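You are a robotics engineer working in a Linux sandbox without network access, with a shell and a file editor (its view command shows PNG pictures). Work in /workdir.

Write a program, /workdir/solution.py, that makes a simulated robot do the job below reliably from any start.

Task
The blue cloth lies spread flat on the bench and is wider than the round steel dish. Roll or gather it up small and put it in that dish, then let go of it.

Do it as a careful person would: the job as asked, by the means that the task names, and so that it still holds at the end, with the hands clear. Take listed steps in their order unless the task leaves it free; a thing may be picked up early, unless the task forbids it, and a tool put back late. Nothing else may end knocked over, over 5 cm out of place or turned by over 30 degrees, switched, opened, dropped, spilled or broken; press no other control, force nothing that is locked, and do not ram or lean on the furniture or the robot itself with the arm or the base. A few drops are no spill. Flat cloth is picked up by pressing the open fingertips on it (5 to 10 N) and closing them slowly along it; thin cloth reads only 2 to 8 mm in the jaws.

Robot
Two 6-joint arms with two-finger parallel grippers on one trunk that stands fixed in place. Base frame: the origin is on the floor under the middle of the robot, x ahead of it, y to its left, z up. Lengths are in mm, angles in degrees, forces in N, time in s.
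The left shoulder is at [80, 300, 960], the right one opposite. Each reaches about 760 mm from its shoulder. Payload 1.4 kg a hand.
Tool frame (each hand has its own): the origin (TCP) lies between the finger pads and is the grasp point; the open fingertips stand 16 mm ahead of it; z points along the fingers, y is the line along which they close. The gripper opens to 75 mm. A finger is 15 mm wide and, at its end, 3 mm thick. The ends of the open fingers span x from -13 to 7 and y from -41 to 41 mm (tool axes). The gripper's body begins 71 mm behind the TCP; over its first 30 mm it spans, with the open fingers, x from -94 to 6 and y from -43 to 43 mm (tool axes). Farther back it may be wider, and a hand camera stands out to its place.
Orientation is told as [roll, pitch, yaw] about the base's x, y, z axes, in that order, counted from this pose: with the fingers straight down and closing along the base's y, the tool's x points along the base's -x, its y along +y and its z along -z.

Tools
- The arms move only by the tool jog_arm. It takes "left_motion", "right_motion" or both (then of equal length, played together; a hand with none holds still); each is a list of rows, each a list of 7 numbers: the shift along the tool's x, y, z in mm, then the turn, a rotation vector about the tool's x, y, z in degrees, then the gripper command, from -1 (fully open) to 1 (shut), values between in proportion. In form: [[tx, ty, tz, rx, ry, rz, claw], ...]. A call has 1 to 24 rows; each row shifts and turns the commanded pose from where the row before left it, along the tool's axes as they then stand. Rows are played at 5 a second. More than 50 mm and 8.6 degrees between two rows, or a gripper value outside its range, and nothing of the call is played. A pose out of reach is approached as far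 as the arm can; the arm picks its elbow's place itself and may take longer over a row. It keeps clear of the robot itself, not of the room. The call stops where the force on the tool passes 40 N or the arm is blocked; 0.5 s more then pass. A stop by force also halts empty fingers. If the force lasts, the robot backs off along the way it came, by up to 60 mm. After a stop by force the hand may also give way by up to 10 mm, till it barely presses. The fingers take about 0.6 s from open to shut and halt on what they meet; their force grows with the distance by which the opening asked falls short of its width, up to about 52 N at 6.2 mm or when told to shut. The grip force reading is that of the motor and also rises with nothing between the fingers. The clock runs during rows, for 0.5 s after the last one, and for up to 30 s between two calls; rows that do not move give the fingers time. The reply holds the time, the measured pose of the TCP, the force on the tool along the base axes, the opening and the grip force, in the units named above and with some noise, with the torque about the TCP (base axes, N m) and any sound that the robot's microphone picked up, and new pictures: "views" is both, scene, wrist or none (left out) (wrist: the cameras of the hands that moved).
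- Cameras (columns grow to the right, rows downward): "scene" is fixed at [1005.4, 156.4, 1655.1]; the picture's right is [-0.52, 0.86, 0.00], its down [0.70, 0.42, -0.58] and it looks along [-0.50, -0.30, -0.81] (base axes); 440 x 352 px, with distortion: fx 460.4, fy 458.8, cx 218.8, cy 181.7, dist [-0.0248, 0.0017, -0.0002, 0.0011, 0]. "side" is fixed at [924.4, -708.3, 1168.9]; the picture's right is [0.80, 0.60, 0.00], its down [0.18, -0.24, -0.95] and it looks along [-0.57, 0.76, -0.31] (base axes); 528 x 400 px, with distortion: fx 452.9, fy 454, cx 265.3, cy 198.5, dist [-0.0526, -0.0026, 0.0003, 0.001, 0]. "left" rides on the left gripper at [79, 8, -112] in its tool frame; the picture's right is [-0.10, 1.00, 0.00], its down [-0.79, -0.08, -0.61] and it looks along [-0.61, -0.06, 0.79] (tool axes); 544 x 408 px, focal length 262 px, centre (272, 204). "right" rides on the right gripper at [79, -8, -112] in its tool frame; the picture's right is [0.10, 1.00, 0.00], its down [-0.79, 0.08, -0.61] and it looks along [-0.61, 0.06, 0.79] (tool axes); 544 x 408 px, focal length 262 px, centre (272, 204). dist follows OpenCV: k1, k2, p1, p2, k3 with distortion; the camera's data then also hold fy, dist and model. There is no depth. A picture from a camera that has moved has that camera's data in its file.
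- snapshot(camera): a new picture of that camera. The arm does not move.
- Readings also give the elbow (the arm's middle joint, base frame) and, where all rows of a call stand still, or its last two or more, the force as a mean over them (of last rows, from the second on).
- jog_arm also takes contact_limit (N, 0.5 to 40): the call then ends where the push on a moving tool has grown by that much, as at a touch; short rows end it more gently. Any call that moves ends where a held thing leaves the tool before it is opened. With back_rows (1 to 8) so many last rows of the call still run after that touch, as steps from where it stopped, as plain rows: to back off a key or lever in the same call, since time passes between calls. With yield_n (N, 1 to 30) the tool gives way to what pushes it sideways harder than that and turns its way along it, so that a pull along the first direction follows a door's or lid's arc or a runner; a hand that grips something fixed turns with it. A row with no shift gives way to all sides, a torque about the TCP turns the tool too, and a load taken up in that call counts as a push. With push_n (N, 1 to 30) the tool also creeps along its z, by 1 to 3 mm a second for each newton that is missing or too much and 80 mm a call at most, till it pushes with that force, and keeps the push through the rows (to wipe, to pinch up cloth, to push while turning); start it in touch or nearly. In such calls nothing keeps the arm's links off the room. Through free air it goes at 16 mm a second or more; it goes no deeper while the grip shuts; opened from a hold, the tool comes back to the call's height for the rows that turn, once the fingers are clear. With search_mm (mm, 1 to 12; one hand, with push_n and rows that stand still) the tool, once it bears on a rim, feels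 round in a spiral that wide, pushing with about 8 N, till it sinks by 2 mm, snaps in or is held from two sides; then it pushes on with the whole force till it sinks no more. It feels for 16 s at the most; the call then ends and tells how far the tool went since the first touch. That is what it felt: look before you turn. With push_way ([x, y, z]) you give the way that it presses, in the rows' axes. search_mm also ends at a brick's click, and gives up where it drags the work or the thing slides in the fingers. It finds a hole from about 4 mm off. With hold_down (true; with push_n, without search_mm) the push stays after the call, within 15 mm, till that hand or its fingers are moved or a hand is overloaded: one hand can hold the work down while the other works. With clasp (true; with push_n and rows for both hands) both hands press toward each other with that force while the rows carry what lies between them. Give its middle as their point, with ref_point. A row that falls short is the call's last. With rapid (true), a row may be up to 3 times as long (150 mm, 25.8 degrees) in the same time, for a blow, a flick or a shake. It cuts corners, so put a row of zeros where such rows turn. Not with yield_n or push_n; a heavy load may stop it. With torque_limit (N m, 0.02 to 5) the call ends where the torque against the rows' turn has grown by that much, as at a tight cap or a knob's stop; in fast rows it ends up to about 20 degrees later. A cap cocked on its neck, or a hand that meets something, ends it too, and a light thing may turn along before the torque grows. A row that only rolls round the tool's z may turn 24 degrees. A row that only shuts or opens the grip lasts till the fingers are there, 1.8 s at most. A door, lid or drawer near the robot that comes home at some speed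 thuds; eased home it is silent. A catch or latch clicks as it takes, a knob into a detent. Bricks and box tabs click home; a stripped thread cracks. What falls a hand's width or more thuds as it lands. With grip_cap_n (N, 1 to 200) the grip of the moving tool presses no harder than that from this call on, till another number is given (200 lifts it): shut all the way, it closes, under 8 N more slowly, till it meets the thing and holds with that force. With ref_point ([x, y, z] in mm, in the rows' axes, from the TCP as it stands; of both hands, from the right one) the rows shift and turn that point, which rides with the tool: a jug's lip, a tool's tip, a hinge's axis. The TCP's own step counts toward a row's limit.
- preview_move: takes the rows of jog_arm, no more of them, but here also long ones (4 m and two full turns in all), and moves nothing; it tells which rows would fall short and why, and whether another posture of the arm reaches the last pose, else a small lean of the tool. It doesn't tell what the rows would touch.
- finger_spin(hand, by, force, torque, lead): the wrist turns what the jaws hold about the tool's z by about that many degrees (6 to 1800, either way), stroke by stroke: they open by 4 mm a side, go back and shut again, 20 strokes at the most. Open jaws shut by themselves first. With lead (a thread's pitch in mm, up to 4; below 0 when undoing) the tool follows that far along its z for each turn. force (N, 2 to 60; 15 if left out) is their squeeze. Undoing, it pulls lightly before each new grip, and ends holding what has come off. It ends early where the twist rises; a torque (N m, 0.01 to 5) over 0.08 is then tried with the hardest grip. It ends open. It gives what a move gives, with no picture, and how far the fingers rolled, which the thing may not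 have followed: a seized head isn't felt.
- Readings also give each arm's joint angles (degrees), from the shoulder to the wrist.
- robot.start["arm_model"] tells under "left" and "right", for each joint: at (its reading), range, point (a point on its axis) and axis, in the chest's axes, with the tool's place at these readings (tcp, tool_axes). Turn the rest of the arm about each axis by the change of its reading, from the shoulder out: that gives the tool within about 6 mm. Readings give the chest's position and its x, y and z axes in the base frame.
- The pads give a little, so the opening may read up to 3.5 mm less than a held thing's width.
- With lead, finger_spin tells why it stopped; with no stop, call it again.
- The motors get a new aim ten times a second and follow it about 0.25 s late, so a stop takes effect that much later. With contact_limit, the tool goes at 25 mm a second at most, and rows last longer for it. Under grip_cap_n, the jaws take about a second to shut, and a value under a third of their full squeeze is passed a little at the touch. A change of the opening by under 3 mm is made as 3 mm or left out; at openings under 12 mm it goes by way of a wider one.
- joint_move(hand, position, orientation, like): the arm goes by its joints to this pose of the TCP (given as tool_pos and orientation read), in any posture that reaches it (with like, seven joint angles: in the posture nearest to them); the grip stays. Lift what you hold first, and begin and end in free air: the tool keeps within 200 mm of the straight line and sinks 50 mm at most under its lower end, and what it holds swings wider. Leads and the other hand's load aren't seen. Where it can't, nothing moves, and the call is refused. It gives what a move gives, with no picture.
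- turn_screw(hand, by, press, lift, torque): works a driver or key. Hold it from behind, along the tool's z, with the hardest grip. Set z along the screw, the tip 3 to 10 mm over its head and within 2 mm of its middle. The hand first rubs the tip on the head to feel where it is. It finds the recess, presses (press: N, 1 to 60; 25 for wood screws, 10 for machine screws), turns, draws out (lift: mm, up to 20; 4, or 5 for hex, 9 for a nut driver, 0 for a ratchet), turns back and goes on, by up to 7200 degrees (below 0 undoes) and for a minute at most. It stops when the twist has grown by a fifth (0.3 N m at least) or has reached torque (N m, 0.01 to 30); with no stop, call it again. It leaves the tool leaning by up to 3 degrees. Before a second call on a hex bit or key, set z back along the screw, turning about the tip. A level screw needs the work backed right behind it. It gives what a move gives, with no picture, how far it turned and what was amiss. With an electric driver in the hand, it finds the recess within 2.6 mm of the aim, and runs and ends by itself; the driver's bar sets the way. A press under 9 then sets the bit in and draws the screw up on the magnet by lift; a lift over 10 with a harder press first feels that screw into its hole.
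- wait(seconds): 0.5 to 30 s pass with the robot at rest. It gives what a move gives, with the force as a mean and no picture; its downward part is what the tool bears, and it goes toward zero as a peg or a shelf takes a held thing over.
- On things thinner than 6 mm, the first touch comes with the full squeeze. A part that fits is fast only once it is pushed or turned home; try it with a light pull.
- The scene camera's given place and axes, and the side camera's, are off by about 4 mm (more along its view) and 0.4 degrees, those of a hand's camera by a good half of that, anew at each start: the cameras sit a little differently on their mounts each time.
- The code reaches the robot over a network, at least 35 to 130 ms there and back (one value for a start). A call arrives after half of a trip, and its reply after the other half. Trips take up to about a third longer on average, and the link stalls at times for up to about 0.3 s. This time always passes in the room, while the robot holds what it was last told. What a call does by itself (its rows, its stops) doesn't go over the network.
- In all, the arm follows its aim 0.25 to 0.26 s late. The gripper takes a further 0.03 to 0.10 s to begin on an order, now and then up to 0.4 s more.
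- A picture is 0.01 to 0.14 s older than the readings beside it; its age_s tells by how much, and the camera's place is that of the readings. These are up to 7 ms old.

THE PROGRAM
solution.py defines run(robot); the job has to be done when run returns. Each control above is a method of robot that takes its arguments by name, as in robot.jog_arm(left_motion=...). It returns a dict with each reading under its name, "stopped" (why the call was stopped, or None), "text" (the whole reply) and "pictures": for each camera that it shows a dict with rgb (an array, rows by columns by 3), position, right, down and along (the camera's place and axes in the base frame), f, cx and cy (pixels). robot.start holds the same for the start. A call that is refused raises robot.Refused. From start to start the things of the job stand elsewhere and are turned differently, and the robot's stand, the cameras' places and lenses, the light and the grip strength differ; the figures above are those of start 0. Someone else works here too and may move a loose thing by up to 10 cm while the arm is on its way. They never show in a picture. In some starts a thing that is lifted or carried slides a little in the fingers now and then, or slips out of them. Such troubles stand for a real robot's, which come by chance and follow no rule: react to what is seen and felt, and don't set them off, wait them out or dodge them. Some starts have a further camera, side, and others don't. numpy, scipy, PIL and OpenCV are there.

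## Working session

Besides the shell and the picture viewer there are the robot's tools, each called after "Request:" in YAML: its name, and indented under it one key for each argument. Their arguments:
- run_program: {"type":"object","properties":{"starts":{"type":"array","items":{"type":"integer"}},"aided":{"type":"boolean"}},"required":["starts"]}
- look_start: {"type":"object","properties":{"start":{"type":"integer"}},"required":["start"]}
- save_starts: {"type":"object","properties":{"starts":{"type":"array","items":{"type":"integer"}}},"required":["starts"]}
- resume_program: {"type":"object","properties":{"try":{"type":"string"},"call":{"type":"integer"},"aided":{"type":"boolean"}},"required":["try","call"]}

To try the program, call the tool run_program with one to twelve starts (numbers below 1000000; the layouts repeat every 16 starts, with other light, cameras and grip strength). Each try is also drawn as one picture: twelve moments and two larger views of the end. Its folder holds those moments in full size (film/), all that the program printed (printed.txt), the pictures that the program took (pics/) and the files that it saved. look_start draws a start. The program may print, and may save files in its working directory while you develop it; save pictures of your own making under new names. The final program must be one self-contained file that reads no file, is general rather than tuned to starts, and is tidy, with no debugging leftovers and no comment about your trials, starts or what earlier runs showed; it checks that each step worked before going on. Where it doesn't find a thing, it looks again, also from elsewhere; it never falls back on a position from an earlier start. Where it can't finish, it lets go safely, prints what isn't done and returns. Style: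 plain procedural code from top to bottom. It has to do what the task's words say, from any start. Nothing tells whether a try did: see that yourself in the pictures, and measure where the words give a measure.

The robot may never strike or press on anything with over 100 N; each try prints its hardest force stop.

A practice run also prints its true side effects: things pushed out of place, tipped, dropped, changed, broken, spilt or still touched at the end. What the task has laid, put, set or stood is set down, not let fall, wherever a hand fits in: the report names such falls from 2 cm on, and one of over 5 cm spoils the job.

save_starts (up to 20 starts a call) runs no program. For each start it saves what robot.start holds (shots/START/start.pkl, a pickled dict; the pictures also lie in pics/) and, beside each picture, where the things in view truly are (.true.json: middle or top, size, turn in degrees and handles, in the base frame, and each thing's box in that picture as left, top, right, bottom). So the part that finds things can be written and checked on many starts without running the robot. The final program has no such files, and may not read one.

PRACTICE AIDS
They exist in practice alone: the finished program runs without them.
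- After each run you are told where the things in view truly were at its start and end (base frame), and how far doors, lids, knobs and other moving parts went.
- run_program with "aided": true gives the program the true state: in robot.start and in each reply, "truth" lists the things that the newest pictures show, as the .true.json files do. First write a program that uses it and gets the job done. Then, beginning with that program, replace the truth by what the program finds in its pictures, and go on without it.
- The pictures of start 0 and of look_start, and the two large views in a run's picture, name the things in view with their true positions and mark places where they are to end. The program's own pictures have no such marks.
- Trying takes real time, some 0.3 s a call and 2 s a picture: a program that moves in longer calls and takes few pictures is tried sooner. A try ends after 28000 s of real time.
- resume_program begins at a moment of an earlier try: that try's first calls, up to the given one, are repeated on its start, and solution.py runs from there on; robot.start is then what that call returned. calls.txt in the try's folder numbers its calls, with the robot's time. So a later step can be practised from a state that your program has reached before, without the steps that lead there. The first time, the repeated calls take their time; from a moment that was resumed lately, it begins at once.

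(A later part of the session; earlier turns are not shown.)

```bash
cd /workdir/dev && wc -l a_head.py b_see.py c_find.py d_move.py e_job.py && cat a_head.py b_see.py c_find.py
```

```text
   56 a_head.py
  150 b_see.py
  136 c_find.py
   83 d_move.py
  302 e_job.py
  727 total
"""Gather the blue cloth and put it in the steel dish.

The cloth is pinched at its middle and lifted so that it hangs in folds. It is lowered into
the dish along a narrowing spiral, which winds it into a small roll, and is let go there.
If one hand cannot reach both things, it sets the gathered cloth down for the other hand.
Lengths are in mm and angles in degrees, in the robot's base frame.
"""
from types import SimpleNamespace

import cv2
import numpy as np
from scipy.spatial.transform import Rotation

# The bench and the things of the job.
BENCH_Z = 800.0
RIM_Z = BENCH_Z + 42
RIM_RADIUS = 73.0
CLOTH_SIDE = 235.0

# The robot.
HANDS = ("left", "right")
OTHER = {"left": "right", "right": "left"}
ARM_AXIS = {"left": np.array([60.0, 300.0]), "right": np.array([60.0, -300.0])}
SHOULDER_OUT, SHOULDER_Z = 20.0, 960.0
UPPER_ARM, FOREARM = 264.0, 252.0
WRIST_IN_TOOL = np.array([-43.5, 0.0, -240.5])
CAMERA_IN_TOOL = np.array([79.0, 0.0, -112.0])
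FINGERS_DOWN = np.diag([-1.0, 1.0, -1.0])
FULL_GAP = 75.0
TIPS_AHEAD = 10.0

# How far from its arm's axis, and how high, a hand works.
PARK_REACH = 300.0
PINCH_REACH = 680.0
EASY_DISH_REACH = 690.0
FULL_REACH = 745.0
HOVER_Z = BENCH_Z + 105
PARK_Z = BENCH_Z + 160
CLEAR_Z = BENCH_Z + 200
CARRY_Z = BENCH_Z + 260

# The spiral into the dish: turns made, radius, height over the bench.
SPIRAL = [(0, 0, 100), (0.25, 50, 100), (1.5, 50, 83), (2.25, 40, 74), (2.75, 27, 62), (3.25, 24, 58), (3.5, 0, 58)]
ROUNDS = 14

# The part of the bench that is mapped from the pictures, as a grid seen from above.
CELL = 2.0
GRID = np.stack(np.meshgrid(np.arange(330, 1000, CELL), np.arange(-480, 680, CELL), indexing="ij"), -1)


class Trouble(Exception):
    """The job cannot be carried on."""


class Slipped(Exception):
    """The cloth has left the fingers."""
# ---------------------------------------------------------------- geometry

def unit(degrees):
    return np.array([np.cos(np.radians(degrees)), np.sin(np.radians(degrees))])


def length(vectors):
    return np.linalg.norm(vectors, axis=-1)


def at_height(xy, z):
    xy = np.asarray(xy, float)
    return np.concatenate([xy, np.full(xy.shape[:-1] + (1,), float(z))], -1)


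def tool_pose(reading, hand):
    """Measured position and axes (as columns) of a hand's tool."""
    turn = Rotation.from_euler("xyz", reading[hand + "_orientation"], degrees=True)
    return np.array(reading[hand + "_tool_pos"], float), turn.as_matrix() @ FINGERS_DOWN


def reach_of(hand, xy):
    return length(xy - ARM_AXIS[hand])


def least_reach(xy):
    return np.minimum(reach_of("left", xy), reach_of("right", xy))


def outward(hand, xy):
    return (xy - ARM_AXIS[hand]) / reach_of(hand, xy)[..., None]


def posture(hand, position):
    """Tool axes and elbow for a hand here, with the fingers as steep as the arm's reach allows."""
    out = outward(hand, position[:2])
    tilts = np.radians(np.arange(20, 91))
    across = reach_of(hand, position[:2]) - SHOULDER_OUT
    across = across + WRIST_IN_TOOL[2] * np.sin(tilts) - WRIST_IN_TOOL[0] * np.cos(tilts)
    up = max(position[2], BENCH_Z + 20) - SHOULDER_Z
    up = up - WRIST_IN_TOOL[2] * np.cos(tilts) - WRIST_IN_TOOL[0] * np.sin(tilts)
    span = np.minimum(np.hypot(across, up), UPPER_ARM + FOREARM - 1)
    rise = np.arctan2(up, across) + np.arccos((UPPER_ARM**2 + span**2 - FOREARM**2) / (2 * UPPER_ARM * span))
    forearm_rise = np.arctan2(up - UPPER_ARM * np.sin(rise), across - UPPER_ARM * np.cos(rise))
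    possible = (span <= UPPER_ARM + FOREARM - 18) & (forearm_rise - tilts <= np.radians(6.5))
    pick = np.argmax(possible) if possible.any() else -1
    axes = Rotation.from_euler("yz", [-tilts[pick], np.arctan2(out[1], out[0])]).as_matrix() @ FINGERS_DOWN
    elbow = at_height(ARM_AXIS[hand] + out * (SHOULDER_OUT + UPPER_ARM * np.cos(rise[pick])),
                      SHOULDER_Z + UPPER_ARM * np.sin(rise[pick]))
    return axes, elbow


def project(view, points):
    """Pixels (column, row) at which a camera sees these points."""
    rays = np.asarray(points, float) - view["position"]
    depth = np.maximum(rays @ view["along"], 5.0)
    x, y = rays @ view["right"] / depth, rays @ view["down"] / depth
    k1, k2, p1, p2, _ = view.get("dist", np.zeros(5))
    r2 = np.minimum(x * x + y * y, 1.5)
    scale = 1 + k1 * r2 + k2 * r2 * r2 + np.clip(2 * p1 * y + 2 * p2 * x, -0.02, 0.02)
    return np.stack([view["f"] * (x * scale + p2 * r2) + view["cx"],
                     view.get("fy", view["f"]) * (y * scale + p1 * r2) + view["cy"]], -1)


# ---------------------------------------------------------------- seeing

def box_corners(xs, ys, zs):
    return np.array([[x, y, z] for x in xs for y in ys for z in zs], float)


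def rod_points(a, b, radius):
    ball = box_corners((-1, 0, 1), (-1, 0, 1), (-1, 0, 1))
    ball *= radius / np.maximum(length(ball), 1)[:, None]
    return np.vstack([a + ball, b + ball])


def arm_parts(hand, position, axes, elbow, gap):
    """Point sets whose hulls enclose an arm: first the three of the gripper, then the rest."""
    parts = []
    for side in (-1, 1):
        tip = box_corners((-13, 7), (side * gap / 2, side * (gap / 2 + 4)), (16,))
        root = box_corners((-94, 6), (side * gap / 2, side * (gap / 2 + 24)), (-71,))
        parts.append(np.vstack([tip, root]))
    parts.append(box_corners((-94, 6), (-46, 46), (-105, -71)))
    parts.append(rod_points(WRIST_IN_TOOL + [0, 0, 120], WRIST_IN_TOOL, 42))
    parts.append(rod_points(WRIST_IN_TOOL + [-40, 0, 70], WRIST_IN_TOOL, 52))
    parts.append(rod_points(CAMERA_IN_TOOL * [0, 0, 1], CAMERA_IN_TOOL, 20))
    parts = [position + part @ axes.T for part in parts]
    parts.append(rod_points(position + axes @ WRIST_IN_TOOL, elbow + [0, 0, 50], 50))
    parts.append(rod_points(elbow, at_height(ARM_AXIS[hand], SHOULDER_Z), 55))
    return parts


def silhouette(view, parts):
    """Mask of the pixels that these parts cover."""
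    mask = np.zeros(view["rgb"].shape[:2], np.uint8)
    for part in parts:
        if np.max((part - view["position"]) @ view["along"]) > 20:
            hull = cv2.convexHull(np.clip(project(view, part), -9000, 9000).astype(np.int32))
            cv2.fillConvexPoly(mask, hull, 1)
    return cv2.dilate(mask, np.ones((5, 5), np.uint8)) > 0


def make_view(name, picture, reading):
    """A picture with its colour classes and with a mask of what the robot leaves clear."""
    view = dict(picture, name=name)
    rgb = cv2.GaussianBlur(picture["rgb"].astype(np.float32), (0, 0), 0.7)
    red, green, blue = np.moveaxis(rgb, -1, 0)
    total = red + green + blue + 25
    view["warmth"] = (red - blue) / total
    view["light"] = np.log(total)
    is_blue = (view["warmth"] < -0.06) & (blue - green > 0.45 * (blue - red)) & (blue - red > 15)
    view["blue"] = cv2.morphologyEx(is_blue.astype(np.uint8), cv2.MORPH_OPEN, np.ones((3, 3))) > 0
    view["wood"] = (view["warmth"] > 0.04) & (view["warmth"] < 0.3) & (red > green) & (total > 170)
    view["green"] = (green - red) / total > 0.03
    parts = []
    for hand in HANDS:
        arm = arm_parts(hand, *tool_pose(reading, hand), np.array(reading[hand + "_elbow"]),
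                        reading[hand + "_finger_gap"])
        parts += arm[:3] if hand == name else arm
    view["clear"] = ~silhouette(view, parts)
    if name in HANDS:
        view["clear"][int(view["cy"] + 0.55 * view["f"]):] = False
    return view


def from_above(view, z, *layers):
    """Layers of a picture, laid on the grid as though all that they show were at height z."""
    pixels = project(view, at_height(GRID, z)).astype(np.float32)
    return [cv2.remap(np.float32(layer), pixels, None, cv2.INTER_LINEAR) for layer in layers]


def look(job, camera):
    return make_view(camera, job.robot.snapshot(camera=camera)["pictures"][camera], job.reading)


def shifted(layer, offset):
    """The layer's value at this offset from each cell."""
    dx, dy = offset / CELL
    return cv2.warpAffine(layer, np.float32([[1, 0, -dy], [0, 1, -dx]]), layer.shape[::-1])


def slide(layer, pattern):
    """For each cell, the sum of the layer under the pattern centred there."""
    return cv2.filter2D(layer, -1, np.float32(pattern), borderType=cv2.BORDER_CONSTANT)


def best_cell(score):
    index = np.unravel_index(np.argmax(score), score.shape)
    return GRID[index].copy(), float(score[index])


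# ---------------------------------------------------------------- finding the dish

def find_dish(view):
    """The middle of the dish, or None: a round edge, grey inside and warmer outside."""
    warmth, light, green, clear = from_above(view, RIM_Z, view["warmth"], view["light"],
                                             view["green"] & ~view["blue"], view["clear"] & ~view["blue"])
    clear = cv2.erode(np.float32(clear > 0.99), np.ones((7, 7)))
    warm_x, warm_y = np.gradient(cv2.GaussianBlur(warmth, (0, 0), 1.3))
    light_x, light_y = np.gradient(cv2.GaussianBlur(light, (0, 0), 1.0))
    angles = np.arange(0, 360, 7.5)
    votes, seen = np.zeros_like(clear), np.zeros_like(clear)
    for angle in angles:
        c, s = np.float32(unit(angle))
        warmer = warm_x * c + warm_y * s - 1.5 * np.abs(warm_x * s - warm_y * c)
        edge = np.abs(light_x * c + light_y * s) - 2 * np.abs(light_x * s - light_y * c)
        vote = 0.7 * np.clip(warmer / 0.007, 0, 1) + 0.3 * np.clip(edge / 0.04, 0, 1)
        votes += shifted(vote * clear, RIM_RADIUS * unit(angle))
        seen += shifted(clear, RIM_RADIUS * unit(angle))
    scores = cv2.GaussianBlur(votes / np.maximum(seen, 0.55 * len(angles)), (0, 0), 0.8)
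    scores -= cv2.blur(green, (55, 55))
    place, score = best_cell(scores * (least_reach(GRID) < FULL_REACH + RIM_RADIUS))
    return place if score > 0.52 else None


def edges_from_above(view):
    """Brightness edges at rim height, and the cells, free of cloth and robot, where they count."""
    light, clear = from_above(view, RIM_Z, view["light"], view["clear"] & ~view["blue"])
    clear = cv2.erode(np.float32(clear > 0.99), np.ones((5, 5)))
    edges = np.dstack(np.gradient(cv2.GaussianBlur(light, (0, 0), 1.0)))
    return edges * (clear / (length(edges) + 0.04))[..., None], clear


def dish_pattern(view, dish):
    """The edges and the outline of the dish's wall, by which it is known when partly covered."""
    ring = (RIM_RADIUS + 3) * unit(np.arange(0, 360, 10)).T
    outline = np.vstack([at_height(dish + ring, RIM_Z), at_height(dish + 0.85 * ring, BENCH_Z)])
    wall, = from_above(view, RIM_Z, silhouette(view, [outline]))
    edges, clear = edges_from_above(view)
    wall *= clear * (length(GRID - dish) > 0.6 * RIM_RADIUS)
    half = 70
    window = np.s_[:2 * half + 1, :2 * half + 1]
    return [shifted(layer, dish - GRID[half, half])[window] for layer in (edges * wall[..., None], wall)]


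def follow_dish(job):
    """Take a new picture and bring the dish's place up to date. False if the dish is lost."""
    job.view = look(job, job.camera)
    edges, clear = edges_from_above(job.view)
    known_edges, wall = job.dish_pattern
    whole = np.sum(known_edges**2)
    in_view = slide(clear, length(known_edges)**2)
    agreement = slide(edges[..., 0], known_edges[..., 0]) + slide(edges[..., 1], known_edges[..., 1])
    scores = 2 * agreement / (in_view + slide(length(edges)**2, wall) + 0.2 * whole)
    distance = length(GRID - job.dish)
    place, score = best_cell(scores * (distance < 130))
    unmoved = scores[distance < 2].max()
    if score > max(0.5, unmoved + 0.1):
        job.dish = place
        return True
    return unmoved > 0.3 or in_view[distance < 2].max() < 0.3 * whole


def dish_moved(job):
    before = job.dish
    return not follow_dish(job) or length(job.dish - before) > 12


# ---------------------------------------------------------------- finding the cloth

def blue_patches(view, z):
    """The blue patches on the grid at height z, largest first."""
    blue = from_above(view, z, view["blue"] & view["clear"])[0] > 0.5
    count, labels = cv2.connectedComponents(cv2.dilate(np.uint8(blue), np.ones((9, 9))))
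    patches = [blue & (labels == label) for label in range(1, count)]
    patches = [patch for patch in patches if patch.sum() * CELL**2 > 200]
    return sorted(patches, key=np.sum, reverse=True)


def cloth_patch(view, z, least_share):
    """The largest blue patch within reach, if it is this share of the cloth's size, else None."""
    for patch in blue_patches(view, z):
        if patch.sum() * CELL**2 > least_share * CLOTH_SIDE**2 and least_reach(GRID[patch]).min() < FULL_REACH:
            return patch
    return None


def find_spread_cloth(view):
    """The cells of the cloth-sized square that agrees best with what is in view, or None."""
    patch = cloth_patch(view, BENCH_Z + 3, 0.3)
    if patch is None:
        return None
    clear, = from_above(view, BENCH_Z + 3, view["clear"])
    evidence = np.float32(np.where(patch, 1, -1) * clear)
    offsets = GRID[:171, :171] - GRID[85, 85]
    fits = []
    for angle in range(0, 90, 5):
        square = np.maximum(np.abs(offsets @ unit(angle)), np.abs(offsets @ unit(angle + 90))) < CLOTH_SIDE / 2
        middle, score = best_cell(cv2.GaussianBlur(slide(evidence, square), (0, 0), 4))
        fits.append((score, middle + offsets[square]))
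    return max(fits, key=lambda fit: fit[0])[1]


def find_crumpled_cloth(view, dish):
    """The cells that the cloth covers, in the dish or on the bench, or None."""
    patch = cloth_patch(view, RIM_Z + 6, 0.1)
    if patch is None or length(GRID[patch].mean(0) - dish) > RIM_RADIUS:
        patch = cloth_patch(view, BENCH_Z + 25, 0.1)
    return None if patch is None else GRID[patch]


def cloth_moved(before, now):
    changed = (before["blue"] != now["blue"]) & before["clear"] & now["clear"]
    changed, = from_above(now, BENCH_Z, cv2.morphologyEx(np.uint8(changed), cv2.MORPH_OPEN, np.ones((3, 3))))
    return changed.sum() * CELL**2 > 0.045 * CLOTH_SIDE**2


def measure_spill(view, dish):
    """How far and which way the cloth sticks out over the rim, and the radius that it needs.

    A heap that narrows upward from the rim does not count, though it hides the bench behind.
    """
    patches = [GRID[patch] - dish for patch in blue_patches(view, RIM_Z + 6)]
    patches = [cells for cells in patches if length(cells).min() < RIM_RADIUS + 30]
    if not patches:
        return SimpleNamespace(over=0.0, way=unit(0), radius=0.0)
    cells = np.vstack(patches)
    camera = np.asarray(view["position"])
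    heights = np.arange(0, 50, 4)
    sight_lines = cells + heights[:, None, None] * (camera[:2] - dish - cells) / (camera[2] - RIM_Z)
    extents = length(sight_lines) + 0.75 * heights[:, None]
    cells, extents = sight_lines[extents.argmin(0), np.arange(len(cells))], extents.min(0)
    far = np.argsort(extents)[-12]
    return SimpleNamespace(over=extents[far] - RIM_RADIUS, way=cells[far] / length(cells[far]),
                           radius=cv2.minEnclosingCircle(np.float32(cells))[1])
```

```bash
cd /workdir/dev && cat d_move.py e_job.py
```

```text
# ---------------------------------------------------------------- moving

def claw_for(gap):
    return float(1 - 2 * gap / FULL_GAP)


def play(job, hand, rows):
    """Play rows on one hand, keeping track of its commanded pose. False if they were stopped."""
    for first in range(0, len(rows), 24):
        batch = np.array(rows[first:first + 24], float)
        job.reading = job.robot.jog_arm(**{hand + "_motion": batch.tolist()})
        position, axes = job.aim[hand]
        for row in batch:
            position = position + axes @ row[:3]
            axes = axes @ Rotation.from_rotvec(row[3:6], degrees=True).as_matrix()
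        fell_short = job.reading["stopped"] or (batch[:, :6].any() and "out of reach" in job.reading["text"])
        job.aim[hand] = tool_pose(job.reading, hand) if fell_short else (position, axes)
        job.claw[hand] = batch[-1, 6]
        if job.reading["stopped"]:
            return False
    return True


def move(job, hand, points, step=25.0):
    """Move a hand through these points, by at most step mm a row. False if it was stopped."""
    position, axes = job.aim[hand]
    rows = []
    for point in points:
        turn = Rotation.from_matrix(axes.T @ posture(hand, point)[0]).as_rotvec(degrees=True)
        count = int(max(length(point - position) / step, length(turn) / 8)) + 1
        for _ in range(count):
            rows.append([*(point - position) @ axes / count, *turn / count, job.claw[hand]])
            axes = axes @ Rotation.from_rotvec(turn / count, degrees=True).as_matrix()
        position = point
    return play(job, hand, rows)


def move_to_height(job, hand, z, step=25.0):
    return move(job, hand, [at_height(job.aim[hand][0][:2], z)], step)


def open_to(job, hand, gap):
    return play(job, hand, [[0, 0, 0, 0, 0, 0, claw_for(gap)]])


def close_slowly(job, hand):
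    """Shut the fingers bit by bit, with a slight rub that keeps their tips down on the cloth."""
    claws = np.linspace(claw_for(job.reading[hand + "_finger_gap"]), 0.4, 9)[1:].clip(-1, 1)
    rows = [[1.5 * (-1)**index, 0, 0, 0, 0, 0, claw] for index, claw in enumerate(claws)]
    return play(job, hand, rows + [[0, 0, 0, 0, 0, 0, 1]])


def parking_places(scene, hand):
    """Places near the trunk for a hand; first those that hide least of the bench from the camera."""
    bench = GRID[::10, ::10].reshape(-1, 2)
    bench = bench[(np.abs(bench[:, 0] - 660) < 130) & (np.abs(bench[:, 1] - 100) < 380)]
    pixels = np.float32(project(scene, at_height(bench, BENCH_Z)))[None]

    def hidden(place):
        parts = arm_parts(hand, place, *posture(hand, place), FULL_GAP)
        return cv2.remap(np.float32(silhouette(scene, parts)), pixels, None, cv2.INTER_NEAREST).sum()

    headings = (0, 20, -20, 40, -40)
    return sorted((at_height(ARM_AXIS[hand] + PARK_REACH * unit(h), PARK_Z) for h in headings), key=hidden)


def travel(job, hand, point):
    """Take an empty hand to a point in free air, clear over the things on the bench."""
    for _ in range(3):
        if length(tool_pose(job.reading, hand)[0] - point) < 25:
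            return
        way = [at_height(end[:2], max(end[2], PARK_Z - 20)) for end in (job.aim[hand][0], point)]
        move(job, hand, way + [point], 35)
        if length(tool_pose(job.reading, hand)[0] - job.aim[hand][0]) >= 25:
            job.aim[hand] = tool_pose(job.reading, hand)
    raise Trouble(f"the {hand} arm does not get where it is sent")


def park_hands(job, choice=0):
    for hand in HANDS:
        travel(job, hand, job.parking[hand][choice])


# ---------------------------------------------------------------- planning

def hand_for_dish(holder, dish):
    """The hand that is to put the cloth in: the one that has it, unless the other is far better off."""
    reach = reach_of(holder, dish)
    return OTHER[holder] if reach > max(EASY_DISH_REACH, reach_of(OTHER[holder], dish) + 30) else holder


def clear_of_dish(hand, xy, dish):
    """Whether the open fingers, and the camera behind them, miss the dish at a pinch here."""
    out = outward(hand, xy)
    return np.min([length(xy + out * along - dish) for along in range(-140, 21, 20)], 0) > RIM_RADIUS + 55


def choose_pinch(cells, dish):
    """The hand and the place for a pinch as near to the middle of the cloth as can be."""
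    options = []
    for hand in HANDS:
        reach = reach_of(hand, cells)
        on_bench = (reach < PINCH_REACH) & clear_of_dish(hand, cells, dish)
        in_dish = (reach < FULL_REACH) & (length(cells - dish) < 20)
        places = cells[on_bench | in_dish]
        if len(places):
            off_middle = length(places - cells.mean(0))
            detour = 50 * (hand_for_dish(hand, dish) != hand) + reach_of(hand, dish) / 20
            options.append((off_middle.min() + detour, hand, places[np.argmin(off_middle)]))
    if not options:
        raise Trouble("no hand can reach it")
    return min(options, key=lambda option: option[0])[1:]


def handover_spot(job):
    """A spot that both hands reach, on the stretch of bench between the cloth and the dish."""
    covered = np.vstack([job.cloth_ground, GRID[length(GRID - job.dish) < RIM_RADIUS]])
    stretch = np.zeros(GRID.shape[:2], np.uint8)
    cv2.fillConvexPoly(stretch, cv2.convexHull(np.int32((covered - GRID[0, 0]) / CELL)[:, ::-1].copy()), 1)
    room = cv2.distanceTransform(stretch, cv2.DIST_L2, 5) * CELL
    free = (room > 40) & (length(GRID - job.dish) > RIM_RADIUS + 95)
    cost = np.full(room.shape, PINCH_REACH - 45)
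    for hand in HANDS:
        free &= clear_of_dish(hand, GRID, job.dish)
        cost = np.maximum(cost, reach_of(hand, GRID))
    if not free.any():
        raise Trouble("there is no room to hand the cloth over")
    return best_cell(np.where(free, 0.2 * room - cost, -np.inf))[0]


def tips_at(job, hand, xy, z):
    """The tool position at height z that has the fingertips over xy.

    It is drawn in till the arm reaches it with the hand's camera clear of the bench and the rim.
    """
    out = outward(hand, xy)
    for short in np.arange(TIPS_AHEAD, 160, 4):
        point = at_height(xy - short * out, max(z, BENCH_Z + 45))
        camera = point + posture(hand, point)[0] @ CAMERA_IN_TOOL
        over_dish = job.dish is not None and length(camera[:2] - job.dish) < RIM_RADIUS + 27
        if reach_of(hand, point[:2]) <= FULL_REACH and camera[2] >= (RIM_Z if over_dish else BENCH_Z) + 25:
            break
    return at_height(point[:2], z)


def spiral(job, hand):
    """The way down into the dish that draws the cloth's folds in over the rim and winds them up."""
    turns, radii, heights = np.transpose(SPIRAL)
    out = outward(hand, job.dish)
    first_angle = np.degrees(np.arctan2(out[1], out[0])) - 90
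    points = []
    for turn in np.arange(0, turns[-1] + 0.01, 1 / 16):
        xy = job.dish + np.interp(turn, turns, radii) * unit(first_angle + 360 * turn)
        points.append(tips_at(job, hand, xy, BENCH_Z + np.interp(turn, turns, heights)))
    return points


# ---------------------------------------------------------------- the steps of the job

def search(job, name, find):
    """Look for a thing from one place after another; returns the finding and the camera."""
    for choice in (0, 1):
        park_hands(job, choice)
        for camera in job.fixed_cameras:
            found = find(look(job, camera))
            if found is not None:
                return found, camera
    for hand in HANDS:
        travel(job, hand, at_height(ARM_AXIS[hand] * [1, 0.5] + [360, 0], CARRY_Z))
        found = find(look(job, hand))
        if found is not None:
            middle = found.reshape(-1, 2).mean(0)
            travel(job, hand, tips_at(job, hand, middle - 100 * outward(hand, middle), PARK_Z))
            found = find(look(job, hand))
        park_hands(job)
        if found is not None:
            return found, hand
    raise Trouble(f"the {name} cannot be found")


def survey(job):
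    """With the hands out of the way, locate the dish; returns the cells that the cloth covers."""
    park_hands(job)
    if job.dish is None or not follow_dish(job):
        job.dish, camera = search(job, "dish", find_dish)
        job.camera = camera if camera in job.fixed_cameras else "scene"
        job.view = look(job, job.camera)
        job.dish_pattern = dish_pattern(job.view, job.dish)
    if job.cloth_state == "spread":
        job.cloth_ground = search(job, "cloth", find_spread_cloth)[0]
        return job.cloth_ground
    return search(job, "cloth", lambda view: find_crumpled_cloth(view, job.dish))[0]


def cloth_on_fingers(job, hand):
    """Whether the hand's camera sees cloth hang from the fingertips."""
    view = look(job, hand)
    position, axes = tool_pose(job.reading, hand)
    half = job.reading[hand + "_finger_gap"] / 2
    tips = position + box_corners((0,), (-half, half), (TIPS_AHEAD,)) @ axes.T
    under_tips = silhouette(view, [np.vstack([rod_points(tip, tip - [0, 0, 25], 10) for tip in tips])])
    return np.sum(view["blue"] & under_tips) > 0.2 * np.sum(under_tips)


def cloth_in_jaws(job, hand):
    return job.claw[hand] == 1 and job.reading[hand + "_finger_gap"] > 0.8


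def carry(job, hand, points, step=25.0):
    """Move the hand that holds the cloth through these points."""
    for _ in range(3):
        arrived = move(job, hand, points, step)
        if not (cloth_in_jaws(job, hand) or cloth_on_fingers(job, hand)):
            raise Slipped
        if arrived:
            return
        points = points[-1:]
    raise Trouble(f"the {hand} arm is blocked")


def withdraw(job, hand):
    """Lift the fingers out of the cloth, opening them fully above it, and see that it stays behind."""
    low, axes = job.aim[hand]
    move_to_height(job, hand, HOVER_Z - 5, 12)
    job.claw[hand] = claw_for(FULL_GAP)
    for _ in range(3):
        move_to_height(job, hand, CLEAR_Z, 15)
        if not cloth_on_fingers(job, hand):
            return
        resting = at_height(low[:2], BENCH_Z + 55)
        move(job, hand, [resting, resting - 70 * axes[:, 2]], 12)
    raise Trouble("it clings to the fingers")


def let_go(job, hand):
    """Open just wide enough for the pinched folds, so that the fingers do not push the cloth aside."""
    open_to(job, hand, np.clip(4.5 * job.reading[hand + "_finger_gap"], 26, FULL_GAP))
    withdraw(job, hand)
    job.cloth_state = "set down"


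def set_down(job, hand):
    """Stand the hanging cloth where it is."""
    move_to_height(job, hand, BENCH_Z + 50, 20)
    let_go(job, hand)


def pick_up(job, hand, place):
    """Pinch the cloth at this place and lift it till it hangs in folds. False if it does not."""
    if job.cloth_state == "set down":
        gap, press_z, skid = 65, BENCH_Z + 32, 0
    else:
        gap, press_z, skid = FULL_GAP, BENCH_Z + (5 if length(place - job.dish) < RIM_RADIUS else -22), 5
    press = tips_at(job, hand, place - skid * outward(hand, place), press_z)
    job.claw[hand] = claw_for(gap)
    before = job.view
    travel(job, hand, at_height(press[:2], BENCH_Z + 65 if job.cloth_state == "spread" else HOVER_Z))
    if dish_moved(job) or cloth_moved(before, job.view):
        return False
    job.cloth_state = "crumpled"
    for _ in range(2):
        move(job, hand, [press], 12)
        if close_slowly(job, hand):
            break
    job.claw[hand] = 1.0
    carry(job, hand, [at_height(press[:2], BENCH_Z + 50), at_height(press[:2], CARRY_Z)])
    if cloth_on_fingers(job, hand):
        return True
    set_down(job, hand)
    return False


def lower_over(job, hand, xy):
    """Lower the cloth till its hem rests at xy. If the dish has been moved, back off instead."""
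    for z in (CARRY_Z, HOVER_Z):
        carry(job, hand, [tips_at(job, hand, xy, z)])
        if dish_moved(job):
            carry(job, hand, [tips_at(job, hand, spot, CARRY_Z) for spot in (xy, handover_spot(job))])
            follow_dish(job)
            return False
    return True


def wind_in(job, hand):
    """Wind the cloth into the dish, draw it away from where it sticks out, and let go."""
    carry(job, hand, spiral(job, hand), 22)
    shift = np.zeros(2)
    for _ in range(3):
        follow_dish(job)
        spill = measure_spill(job.view, job.dish)
        if spill.over < 7:
            break
        shift -= spill.way * (spill.over + 3)
        shift *= 35 / max(35, length(shift))
        carry(job, hand, [tips_at(job, hand, job.dish + shift - 15 * spill.way, BENCH_Z + 78),
                          tips_at(job, hand, job.dish + shift, BENCH_Z + 57)], 10)
    carry(job, hand, [tips_at(job, hand, job.dish + shift, BENCH_Z + 38)], 10)
    let_go(job, hand)


def deliver(job, hand):
    """Put the hanging cloth in the dish, or else where the other hand can take it on."""
    for _ in range(3):
        if hand_for_dish(hand, job.dish) == hand and lower_over(job, hand, job.dish):
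            wind_in(job, hand)
            return
    for _ in range(2):
        if lower_over(job, hand, handover_spot(job)):
            break
    set_down(job, hand)


def tuck_in(job, spill):
    """Rest the fingertips on the cloth just inside the rim and stroke it toward the middle."""
    hand = min(HANDS, key=lambda hand: reach_of(hand, job.dish))
    first = job.dish + 48 * spill.way
    last = first - min(spill.over + 22, 70) * spill.way
    job.claw[hand] = claw_for(16)
    travel(job, hand, at_height(tips_at(job, hand, first, BENCH_Z)[:2], HOVER_Z))
    if dish_moved(job):
        return
    for z in np.arange(BENCH_Z + 44, BENCH_Z + 10, -10):
        move(job, hand, [tips_at(job, hand, first, z)], 10)
        if tool_pose(job.reading, hand)[0][2] > z + 18:
            break
    move(job, hand, [tips_at(job, hand, last, max(z, BENCH_Z + 30))], 10)
    move_to_height(job, hand, HOVER_Z, 12)
    withdraw(job, hand)


def gather_into_dish(job):
    tucks = 0
    for done in range(ROUNDS + 1):
        cells = survey(job)
        in_dish = job.cloth_state == "set down" and length(cells.mean(0) - job.dish) < RIM_RADIUS
        spill = measure_spill(job.view, job.dish)
        if in_dish and spill.over < 6 + done:
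            return
        if done == ROUNDS:
            raise Trouble("it sticks out over the rim" if in_dish else "it could not be brought there")
        if in_dish and spill.radius < RIM_RADIUS + 17 and tucks < 3:
            tucks += 1
            tuck_in(job, spill)
            continue
        tucks = 0
        hand, place = choose_pinch(cells, job.dish)
        try:
            if pick_up(job, hand, place):
                deliver(job, hand)
        except Slipped:
            print("The fingers do not have the cloth; looking for it again.")


def give_up(job):
    """Set down whatever is held and take the hands away, as far as the arms still move."""
    try:
        for hand in HANDS:
            if cloth_in_jaws(job, hand):
                set_down(job, hand)
        if not any(cloth_on_fingers(job, hand) for hand in HANDS):
            park_hands(job)
    except (Trouble, job.robot.Refused) as trouble:
        print(f"The hands are not clear: {trouble}.")


def run(robot):
    start = robot.start
    job = SimpleNamespace(
        robot=robot,
        reading=start,
        aim={hand: tool_pose(start, hand) for hand in HANDS},
        claw={hand: claw_for(FULL_GAP) for hand in HANDS},
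        parking={hand: parking_places(start["pictures"]["scene"], hand) for hand in HANDS},
        fixed_cameras=[camera for camera in ("scene", "side") if camera in start["pictures"]],
        camera=None, view=None, dish=None, dish_pattern=None,
        cloth_state="spread", cloth_ground=None)
    try:
        gather_into_dish(job)
    except (Trouble, robot.Refused) as trouble:
        print(f"Not done: the cloth is not gathered in the dish; {trouble}.")
        give_up(job)
    else:
        print("The cloth lies gathered in the dish.")
```

```bash
cd /workdir/dev && cat build.py log.py mock.py notes.py ends.py; ls; ls ../runs | tail
```

```text
import sys,os,pickle
os.chdir('/workdir/dev')
s=''.join(open(f).read() for f in ('a_head.py','b_see.py','c_find.py','d_move.py','e_job.py'))
if len(sys.argv)>1:
    cam={int(i):tuple(round(float(x),1) for x in pickle.load(open(f'/workdir/shots/{i}/start.pkl','rb'))['pictures']['scene']['position']) for i in os.listdir('/workdir/shots')}
    s+=f'\n_CAM={cam}\ndef which(robot):\n    return min(_CAM,key=lambda k:length(np.array(_CAM[k])-robot.start["pictures"]["scene"]["position"]))\n'
    for f in sys.argv[1:]: s+=open(f).read()
open('/workdir/solution.py','w').write(s); compile(s,'s','exec')


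# ======== development wrapper
import io, contextlib, time, pickle, traceback
def _truth(r, name):
    for t in r.get('truth') or []:
        if name in t['name']: return t
_last = {}
def _rep(job):
    t = _truth(job.reading, 'cloth'); dd = _truth(job.reading, 'dish') or _last.get('d')
    if dd: _last['d'] = dd; _last.setdefault('d0',np.array(dd['centre'][:2]))
    if t and dd:
        d = np.array(dd['centre']) * [1, 1, 0]; c = np.array(t['centre'])
        o = d if length((c - d)[:2]) < 90 else c * [1, 1, 0]
        f = lambda K: ' '.join('%d/%d' % (np.hypot(*(np.array(k) - o)[:2]), k[2]) for k in K)
        return ' | c %s rel %s top %d open %.2f r %s own %s dish %s' % (c.astype(int).tolist(), (c - d)[:2].astype(int).tolist(), t['top_z'], t['lies_open'], f(t['corners']), f(t['own_corners']), np.int32(dd['centre']).tolist())
    return ''
def _fmt(x):
    if isinstance(x, np.ndarray): return str(np.round(x).astype(int).tolist()) if x.size < 5 else 'cells(%s,%d)'%(_fmt(x.mean(0)),len(x)*4)
    if isinstance(x, SimpleNamespace): return 'spill(%d,<%d,r%d)' % (x.over, np.degrees(np.arctan2(x.way[1],x.way[0])), x.radius) if hasattr(x, 'over') else ('dish=' + _fmt(x.dish))
    if isinstance(x, dict): return x.get('name', 'dict')
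    if isinstance(x, (list, tuple)): return '(' + ','.join(_fmt(k) for k in x[:3]) + ')'
    if isinstance(x, float): return '%.1f' % x
    return str(x)
def _trace(name):
    f = globals()[name]
    def g(*a, **k):
        out = f(*a, **k); print('*', name, ' '.join(_fmt(x) for x in a), '->', _fmt(out)); return out
    globals()[name] = g
_play = play
def play(job, hand, rows):
    ok = _play(job, hand, rows); r = job.reading
    print('  %s t%.0f n%d aim %s at %s tilt %d F %s gap %.1f/%d %s' % (hand[0], r['clock'], len(rows), _fmt(job.aim[hand][0]), _fmt(np.array(r[hand + '_tool_pos'])), -r[hand + '_orientation'][1], _fmt(np.array(r[hand + '_ft_force'])), r[hand + '_finger_gap'], r[hand + '_grasp_force'], ('STOP ' + str(r['stopped'])) if r['stopped'] else 'OOR' if 'out of reach' in r['text'] else '') + _rep(job))
    if 'out of reach' in r['text']: print('@ OOR', [l for l in r['text'].split('\n') if 'out of reach' in l])
    _last['job']=job
    return ok
_ms=measure_spill
def measure_spill(view,dish):
    s=_ms(view,dish); job=_last.get('job'); t=job and _truth(job.reading,'cloth'); dd=_last.get('d')
    if job and job.cloth_state!='spread':
        tag=('h' if 1 in job.claw.values() else 'F')+'%d r%d'%(s.over+73,s.radius)
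        if t and dd:
            d=np.array(dd['centre']); K=np.array(t['corners']+t['own_corners']); r=length(K[:,:2]-d[:2]); k=np.argmax(r)
            tag+=' R%d/%d t%d c%d d%d'%(r[k],K[k,2]-800,t['top_z']-800,length(np.array(t['centre'][:2])-d[:2]),length(d[:2]-_last['d0']))
            if r[k]>170: tag='heap'
        print('@',tag)
    return s
def _mark(name,tag):
    f=globals()[name]
    def g(job,*a):
        print('@',tag+(' %s%.0f'%(a[0][0],job.reading[a[0]+'_finger_gap']) if name=='deliver' else '')); return f(job,*a)
    globals()[name]=g
_mark('tuck_in','TUCK'); _mark('deliver','GO')
_run = run
def run(robot):
    b = io.StringIO()
    try:
        with contextlib.redirect_stdout(b):
            if 'setup' in globals(): setup(robot)
            for n in ('find_dish','follow_dish','find_spread_cloth','find_crumpled_cloth','cloth_moved','measure_spill','choose_pinch','handover_spot','cloth_on_fingers','pick_up','lower_over','tuck_in','wind_in','set_down'):
                if n in globals(): _trace(n)
            _run(robot)
    except Exception as e:
        b.write(traceback.format_exc())
    finally: open('log.txt', 'w').write(b.getvalue())
    print(b.getvalue().strip().split('\n')[-1][:200])
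import pickle,sys,numpy as np,runpy,os
from scipy.spatial.transform import Rotation as Rot
D=np.diag([-1.,1,-1])
class R:
    class Refused(Exception): pass
    def __init__(s,i):
        s.start=pickle.load(open(f'/workdir/shots/{i}/start.pkl','rb')); s.r=dict(s.start); s.r['stopped']=None; s.r['text']=''; s.n=0
    def jog_arm(s,left_motion=None,right_motion=None,**k):
        s.r=dict(s.r)
        for h,rows in (('left',left_motion),('right',right_motion)):
            if rows is None: continue
            assert 1<=len(rows)<=24
            p=np.array(s.r[h+'_tool_pos']); A=Rot.from_euler('xyz',s.r[h+'_orientation'],degrees=True).as_matrix()@D
            for w in rows:
                assert np.linalg.norm(w[:3])<=50 and np.linalg.norm(w[3:6])<=8.6 and -1<=w[6]<=1,w
                p=p+A@w[:3]; A=A@Rot.from_rotvec(w[3:6],degrees=True).as_matrix()
            s.r[h+'_tool_pos']=p.tolist(); s.r[h+'_orientation']=Rot.from_matrix(A@D).as_euler('xyz',degrees=True).tolist(); s.r[h+'_finger_gap']=max(4,(1-w[6])*37.5); s.r['clock']+=len(rows)/5+.5
        return s.r
    def snapshot(s,camera): return {'pictures':{camera:s.start['pictures'][camera]},'stopped':None,'text':''}
os.makedirs('/tmp/mk',exist_ok=True); os.chdir('/tmp/mk')
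g={}; exec(compile(open('/workdir/solution.py').read(),'/workdir/solution.py','exec'),g)
h=g['cloth_on_fingers']; g['cloth_on_fingers']=lambda job,hand:(h(job,hand),job.claw[hand]==1)[1]
g['run'](R(int(sys.argv[1])))
import sys,glob,re
for d in sorted(glob.glob(f'/workdir/runs/{sys.argv[1]}_*'),key=lambda d:int(d.split('start')[1])):
    t=open(d+'/log.txt').read()
    print(d.split('start')[1],'; '.join(a or b[:50] for a,b in re.findall(r'@ (\n?.*)|(STOP[^|\n]*|Trace.*)',t)))
import sys,glob,cv2,numpy as np,os,json,re
sys.path.insert(0,'/workdir/dev')
exec(open('/workdir/dev/a_head.py').read()+open('/workdir/dev/b_see.py').read())
def crop(f,P,mm,w):
    im=cv2.imread(f); j=json.load(open(f[:-4]+'.json')); v={k:np.array(x) for k,x in j.items() if k in('position','right','down','along','f','fy','cx','cy','dist')}
    c=project(v,P); S=int(mm*v['f']/length(P-v['position']))
    im=cv2.resize(cv2.getRectSubPix(im,(S,S),(float(c[0]),float(c[1]))),(w,w),interpolation=cv2.INTER_CUBIC)
    return im
if __name__=='__main__':
    ims=[]
    for d in sorted(glob.glob(f'/workdir/runs/{sys.argv[1]}_*'),key=lambda d:int(d.split('start')[1])):
        t=open(d+'/log.txt').read(); P=np.r_[eval(re.findall(r'find_dish scene.*-> (\[.*?\])',t)[-1]),835.]
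        for cam in ('scene','side'):
            fs=sorted(glob.glob(f'{d}/pics/*_{cam}.png'))
            im=crop(fs[-1],P,260,200) if fs else np.zeros((200,200,3),np.uint8); cv2.putText(im,d.split('start')[1],(3,14),0,.5,(0,255,255),1); ims.append(im)
    while len(ims)%6: ims.append(ims[0]*0)
    cv2.imwrite('/workdir/m.png',np.vstack([np.hstack(ims[i:i+6]) for i in range(0,len(ims),6)]))
a_head.py
b_see.py
bank
bankdata.py
build.py
c_find.py
d_move.py
data.py
e1.py
e2.py
e3.py
e4.py
e_job.py
ends.py
kin.py
lib.py
lib2.py
log.py
mock.py
mont.py
multi.py
notes.py
quiet.py
t1.py
t10.py
t11.py
t12.py
t13.py
t2.py
t3.py
t4.py
t5.py
t6.py
t7.py
t8.py
t9.py
tail.py
x1.py
x2.py
011_start14
011_start210
011_start211
011_start217
011_start219
011_start220
011_start221
011_start5
011_start8
011_start9
```

```bash
cd /workdir/dev && sed -i 's/layer.shape\[::-1\]/layer.shape[1::-1]/' b_see.py && python3 build.py log.py && for s in 3 9 8; do python3 -W ignore mock.py $s; head -40 /tmp/mk/log.txt | cut -c1-170; echo ...; done 2>&1 | tail -130
```

```text
* cloth_on_fingers dish=[718, -124] right -> False
  l t2 n7 aim [360, 300, 960] at [360, 300, 960] tilt 19 F [0, 0, -1] gap 75.0/0 
  r t5 n11 aim [360, -300, 960] at [360, -300, 960] tilt 19 F [0, 0, 0] gap 75.0/0 
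* find_dish scene -> [718, -124]
* find_spread_cloth scene -> cells([696, 248],54756)
* measure_spill scene [718, -124] -> spill(0,<0,r0)
* choose_pinch cells([696, 248],54756) [718, -124] -> (left,[696, 248])
  l t8 n14 aim [681, 249, 865] at [681, 249, 865] tilt 39 F [0, 0, -1] gap 75.0/0 
* follow_dish dish=[718, -124] -> True
* cloth_moved scene scene -> False
  l t10 n8 aim [681, 249, 778] at [681, 249, 778] tilt 37 F [0, 0, -1] gap 75.0/0 
  l t12 n9 aim [681, 249, 778] at [681, 249, 778] tilt 38 F [0, 0, -1] gap 4.0/0 
  l t15 n12 aim [681, 249, 1060] at [681, 249, 1060] tilt 59 F [0, 0, -1] gap 4.0/0 
* cloth_on_fingers dish=[718, -124] left -> True
* pick_up dish=[718, -124] left [696, 248] -> True
@ GO l4
* handover_spot dish=[718, -124] -> [646, 28]
  l t18 n9 aim [637, 32, 1060] at [637, 32, 1060] tilt 61 F [0, 0, -1] gap 4.0/0 
* follow_dish dish=[718, -124] -> True
  l t19 n7 aim [637, 32, 905] at [637, 32, 905] tilt 46 F [0, 0, -1] gap 4.0/0 
* follow_dish dish=[718, -124] -> True
* lower_over dish=[718, -124] left [646, 28] -> True
  l t20 n3 aim [637, 32, 850] at [637, 32, 850] tilt 42 F [0, 0, -1] gap 4.0/0 
  l t21 n1 aim [637, 32, 850] at [637, 32, 850] tilt 42 F [0, 0, -1] gap 26.0/0 
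  l t23 n5 aim [637, 32, 900] at [637, 32, 900] tilt 45 F [0, 0, -1] gap 26.0/0 
  l t25 n7 aim [637, 32, 1000] at [637, 32, 1000] tilt 53 F [0, 0, -1] gap 75.0/0 
* cloth_on_fingers dish=[718, -124] left -> False
* set_down dish=[718, -124] left -> None
  l t28 n14 aim [360, 300, 960] at [360, 300, 960] tilt 19 F [0, 0, -1] gap 75.0/0 
* follow_dish dish=[718, -124] -> True
* find_crumpled_cloth scene [718, -124] -> cells([693, 245],43716)
@ F73 r0
* measure_spill scene [718, -124] -> spill(0,<0,r0)
* choose_pinch cells([693, 245],43716) [718, -124] -> (left,[694, 244])
  l t31 n13 aim [684, 245, 905] at [684, 245, 905] tilt 43 F [0, 0, -1] gap 65.0/0 
* follow_dish dish=[718, -124] -> True
* cloth_moved scene scene -> False
  l t33 n7 aim [684, 245, 832] at [684, 245, 832] tilt 39 F [0, 0, -1] gap 65.0/0 
  l t35 n9 aim [684, 245, 832] at [684, 245, 832] tilt 39 F [0, 0, -1] gap 4.0/0 
  l t38 n10 aim [684, 245, 1060] at [684, 245, 1060] tilt 59 F [0, 0, -1] gap 4.0/0 
* cloth_on_fingers dish=[718, -124] left -> True
...
* cloth_on_fingers dish=[720, 12] right -> False
  l t2 n6 aim [360, 300, 960] at [360, 300, 960] tilt 19 F [-1, 1, 0] gap 75.0/0 
  r t3 n6 aim [360, -300, 960] at [360, -300, 960] tilt 19 F [-1, 0, 0] gap 75.0/0 
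* find_dish scene -> [720, 12]
* find_spread_cloth scene -> cells([676, 340],55204)
* measure_spill scene [720, 12] -> spill(0,<0,r0)
* choose_pinch cells([676, 340],55204) [720, 12] -> (left,[676, 340])
  l t6 n13 aim [661, 339, 865] at [661, 339, 865] tilt 35 F [-1, 1, 0] gap 75.0/0 
* follow_dish dish=[720, 12] -> True
* cloth_moved scene scene -> False
  l t9 n8 aim [661, 339, 778] at [661, 339, 778] tilt 33 F [-1, 1, 0] gap 75.0/0 
  l t11 n9 aim [661, 339, 778] at [661, 339, 778] tilt 33 F [-1, 1, 0] gap 4.0/0 
  l t14 n12 aim [661, 339, 1060] at [661, 339, 1060] tilt 54 F [-1, 1, 0] gap 4.0/0 
* cloth_on_fingers dish=[720, 12] left -> True
* pick_up dish=[720, 12] left [676, 340] -> True
@ GO l4
  l t17 n14 aim [711, 16, 1060] at [711, 16, 1060] tilt 80 F [-1, 1, 0] gap 4.0/0 
* follow_dish dish=[720, 12] -> True
  l t19 n7 aim [711, 16, 905] at [711, 16, 905] tilt 66 F [-1, 1, 0] gap 4.0/0 
* follow_dish dish=[720, 12] -> True
* lower_over dish=[720, 12] left [720, 12] -> True
  l t32 n57 aim [711, 16, 858] at [711, 16, 858] tilt 63 F [-1, 1, 0] gap 4.0/0 
* follow_dish dish=[720, 12] -> True
@ h73 r0
* measure_spill scene [720, 12] -> spill(0,<0,r0)
  l t33 n3 aim [711, 16, 838] at [711, 16, 838] tilt 63 F [-1, 1, 0] gap 4.0/0 
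  l t34 n1 aim [711, 16, 838] at [711, 16, 838] tilt 62 F [-1, 1, 0] gap 26.0/0 
  l t35 n6 aim [711, 16, 900] at [711, 16, 900] tilt 65 F [-1, 1, 0] gap 26.0/0 
  l t37 n7 aim [711, 16, 1000] at [711, 16, 1000] tilt 73 F [-1, 1, 0] gap 75.0/0 
* cloth_on_fingers dish=[720, 12] left -> False
* wind_in dish=[720, 12] left -> None
  l t41 n15 aim [360, 300, 960] at [360, 300, 960] tilt 20 F [-1, 1, 0] gap 75.0/0 
* follow_dish dish=[720, 12] -> True
* find_crumpled_cloth scene [720, 12] -> cells([667, 348],53536)
@ F73 r0
* measure_spill scene [720, 12] -> spill(0,<0,r0)
* choose_pinch cells([667, 348],53536) [720, 12] -> (left,[666, 348])
  l t44 n12 aim [656, 347, 905] at [656, 347, 905] tilt 37 F [-1, 1, 0] gap 65.0/0 
* follow_dish dish=[720, 12] -> True
* cloth_moved scene scene -> False
  l t46 n7 aim [656, 347, 832] at [656, 347, 832] tilt 32 F [-1, 1, 0] gap 65.0/0 
...
* cloth_on_fingers dish=[626, 120] right -> False
  l t2 n9 aim [290, 107, 960] at [290, 107, 960] tilt 19 F [0, 0, 0] gap 75.0/0 
  r t4 n6 aim [360, -300, 960] at [360, -300, 960] tilt 19 F [-1, 1, 1] gap 75.0/0 
* find_dish scene -> [626, 120]
* find_spread_cloth scene -> cells([612, 338],55204)
* measure_spill scene [626, 120] -> spill(0,<0,r0)
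* choose_pinch cells([612, 338],55204) [626, 120] -> (left,[612, 338])
  l t8 n15 aim [597, 337, 865] at [597, 337, 865] tilt 20 F [0, 0, 0] gap 75.0/0 
* follow_dish dish=[626, 120] -> True
* cloth_moved scene scene -> False
  l t10 n8 aim [597, 337, 778] at [597, 337, 778] tilt 19 F [0, 0, 0] gap 75.0/0 
  l t12 n9 aim [597, 337, 778] at [597, 337, 778] tilt 19 F [0, 0, 0] gap 4.0/0 
  l t15 n12 aim [597, 337, 1060] at [597, 337, 1060] tilt 41 F [0, 0, 0] gap 4.0/0 
* cloth_on_fingers dish=[626, 120] left -> True
* pick_up dish=[626, 120] left [612, 338] -> True
@ GO l4
  l t17 n9 aim [616, 123, 1060] at [616, 123, 1060] tilt 50 F [0, 0, 0] gap 4.0/0 
* follow_dish dish=[626, 120] -> True
  l t19 n7 aim [616, 123, 905] at [616, 123, 905] tilt 33 F [0, 0, 0] gap 4.0/0 
* follow_dish dish=[626, 120] -> True
* lower_over dish=[626, 120] left [626, 120] -> True
  l t32 n57 aim [616, 123, 858] at [616, 123, 858] tilt 31 F [0, 0, 0] gap 4.0/0 
* follow_dish dish=[626, 120] -> True
@ h73 r0
* measure_spill scene [626, 120] -> spill(0,<0,r0)
  l t33 n3 aim [616, 123, 838] at [616, 123, 838] tilt 29 F [0, 0, 0] gap 4.0/0 
  l t34 n1 aim [616, 123, 838] at [616, 123, 838] tilt 28 F [0, 0, 0] gap 26.0/0 
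  l t35 n6 aim [616, 123, 900] at [616, 123, 900] tilt 33 F [0, 0, 0] gap 26.0/0 
  l t37 n7 aim [616, 123, 1000] at [616, 123, 1000] tilt 43 F [0, 0, 0] gap 75.0/0 
* cloth_on_fingers dish=[626, 120] left -> False
* wind_in dish=[626, 120] left -> None
  l t40 n12 aim [290, 107, 960] at [290, 107, 960] tilt 20 F [0, 0, 0] gap 75.0/0 
* follow_dish dish=[626, 120] -> True
* find_crumpled_cloth scene [626, 120] -> cells([598, 333],45556)
@ F73 r0
* measure_spill scene [626, 120] -> spill(0,<0,r0)
* choose_pinch cells([598, 333],45556) [626, 120] -> (left,[598, 332])
  l t44 n14 aim [588, 331, 905] at [588, 331, 905] tilt 22 F [0, 0, 0] gap 65.0/0 
* follow_dish dish=[626, 120] -> True
* cloth_moved scene scene -> False
  l t45 n7 aim [588, 331, 832] at [588, 331, 832] tilt 20 F [0, 0, 0] gap 65.0/0 
...
```

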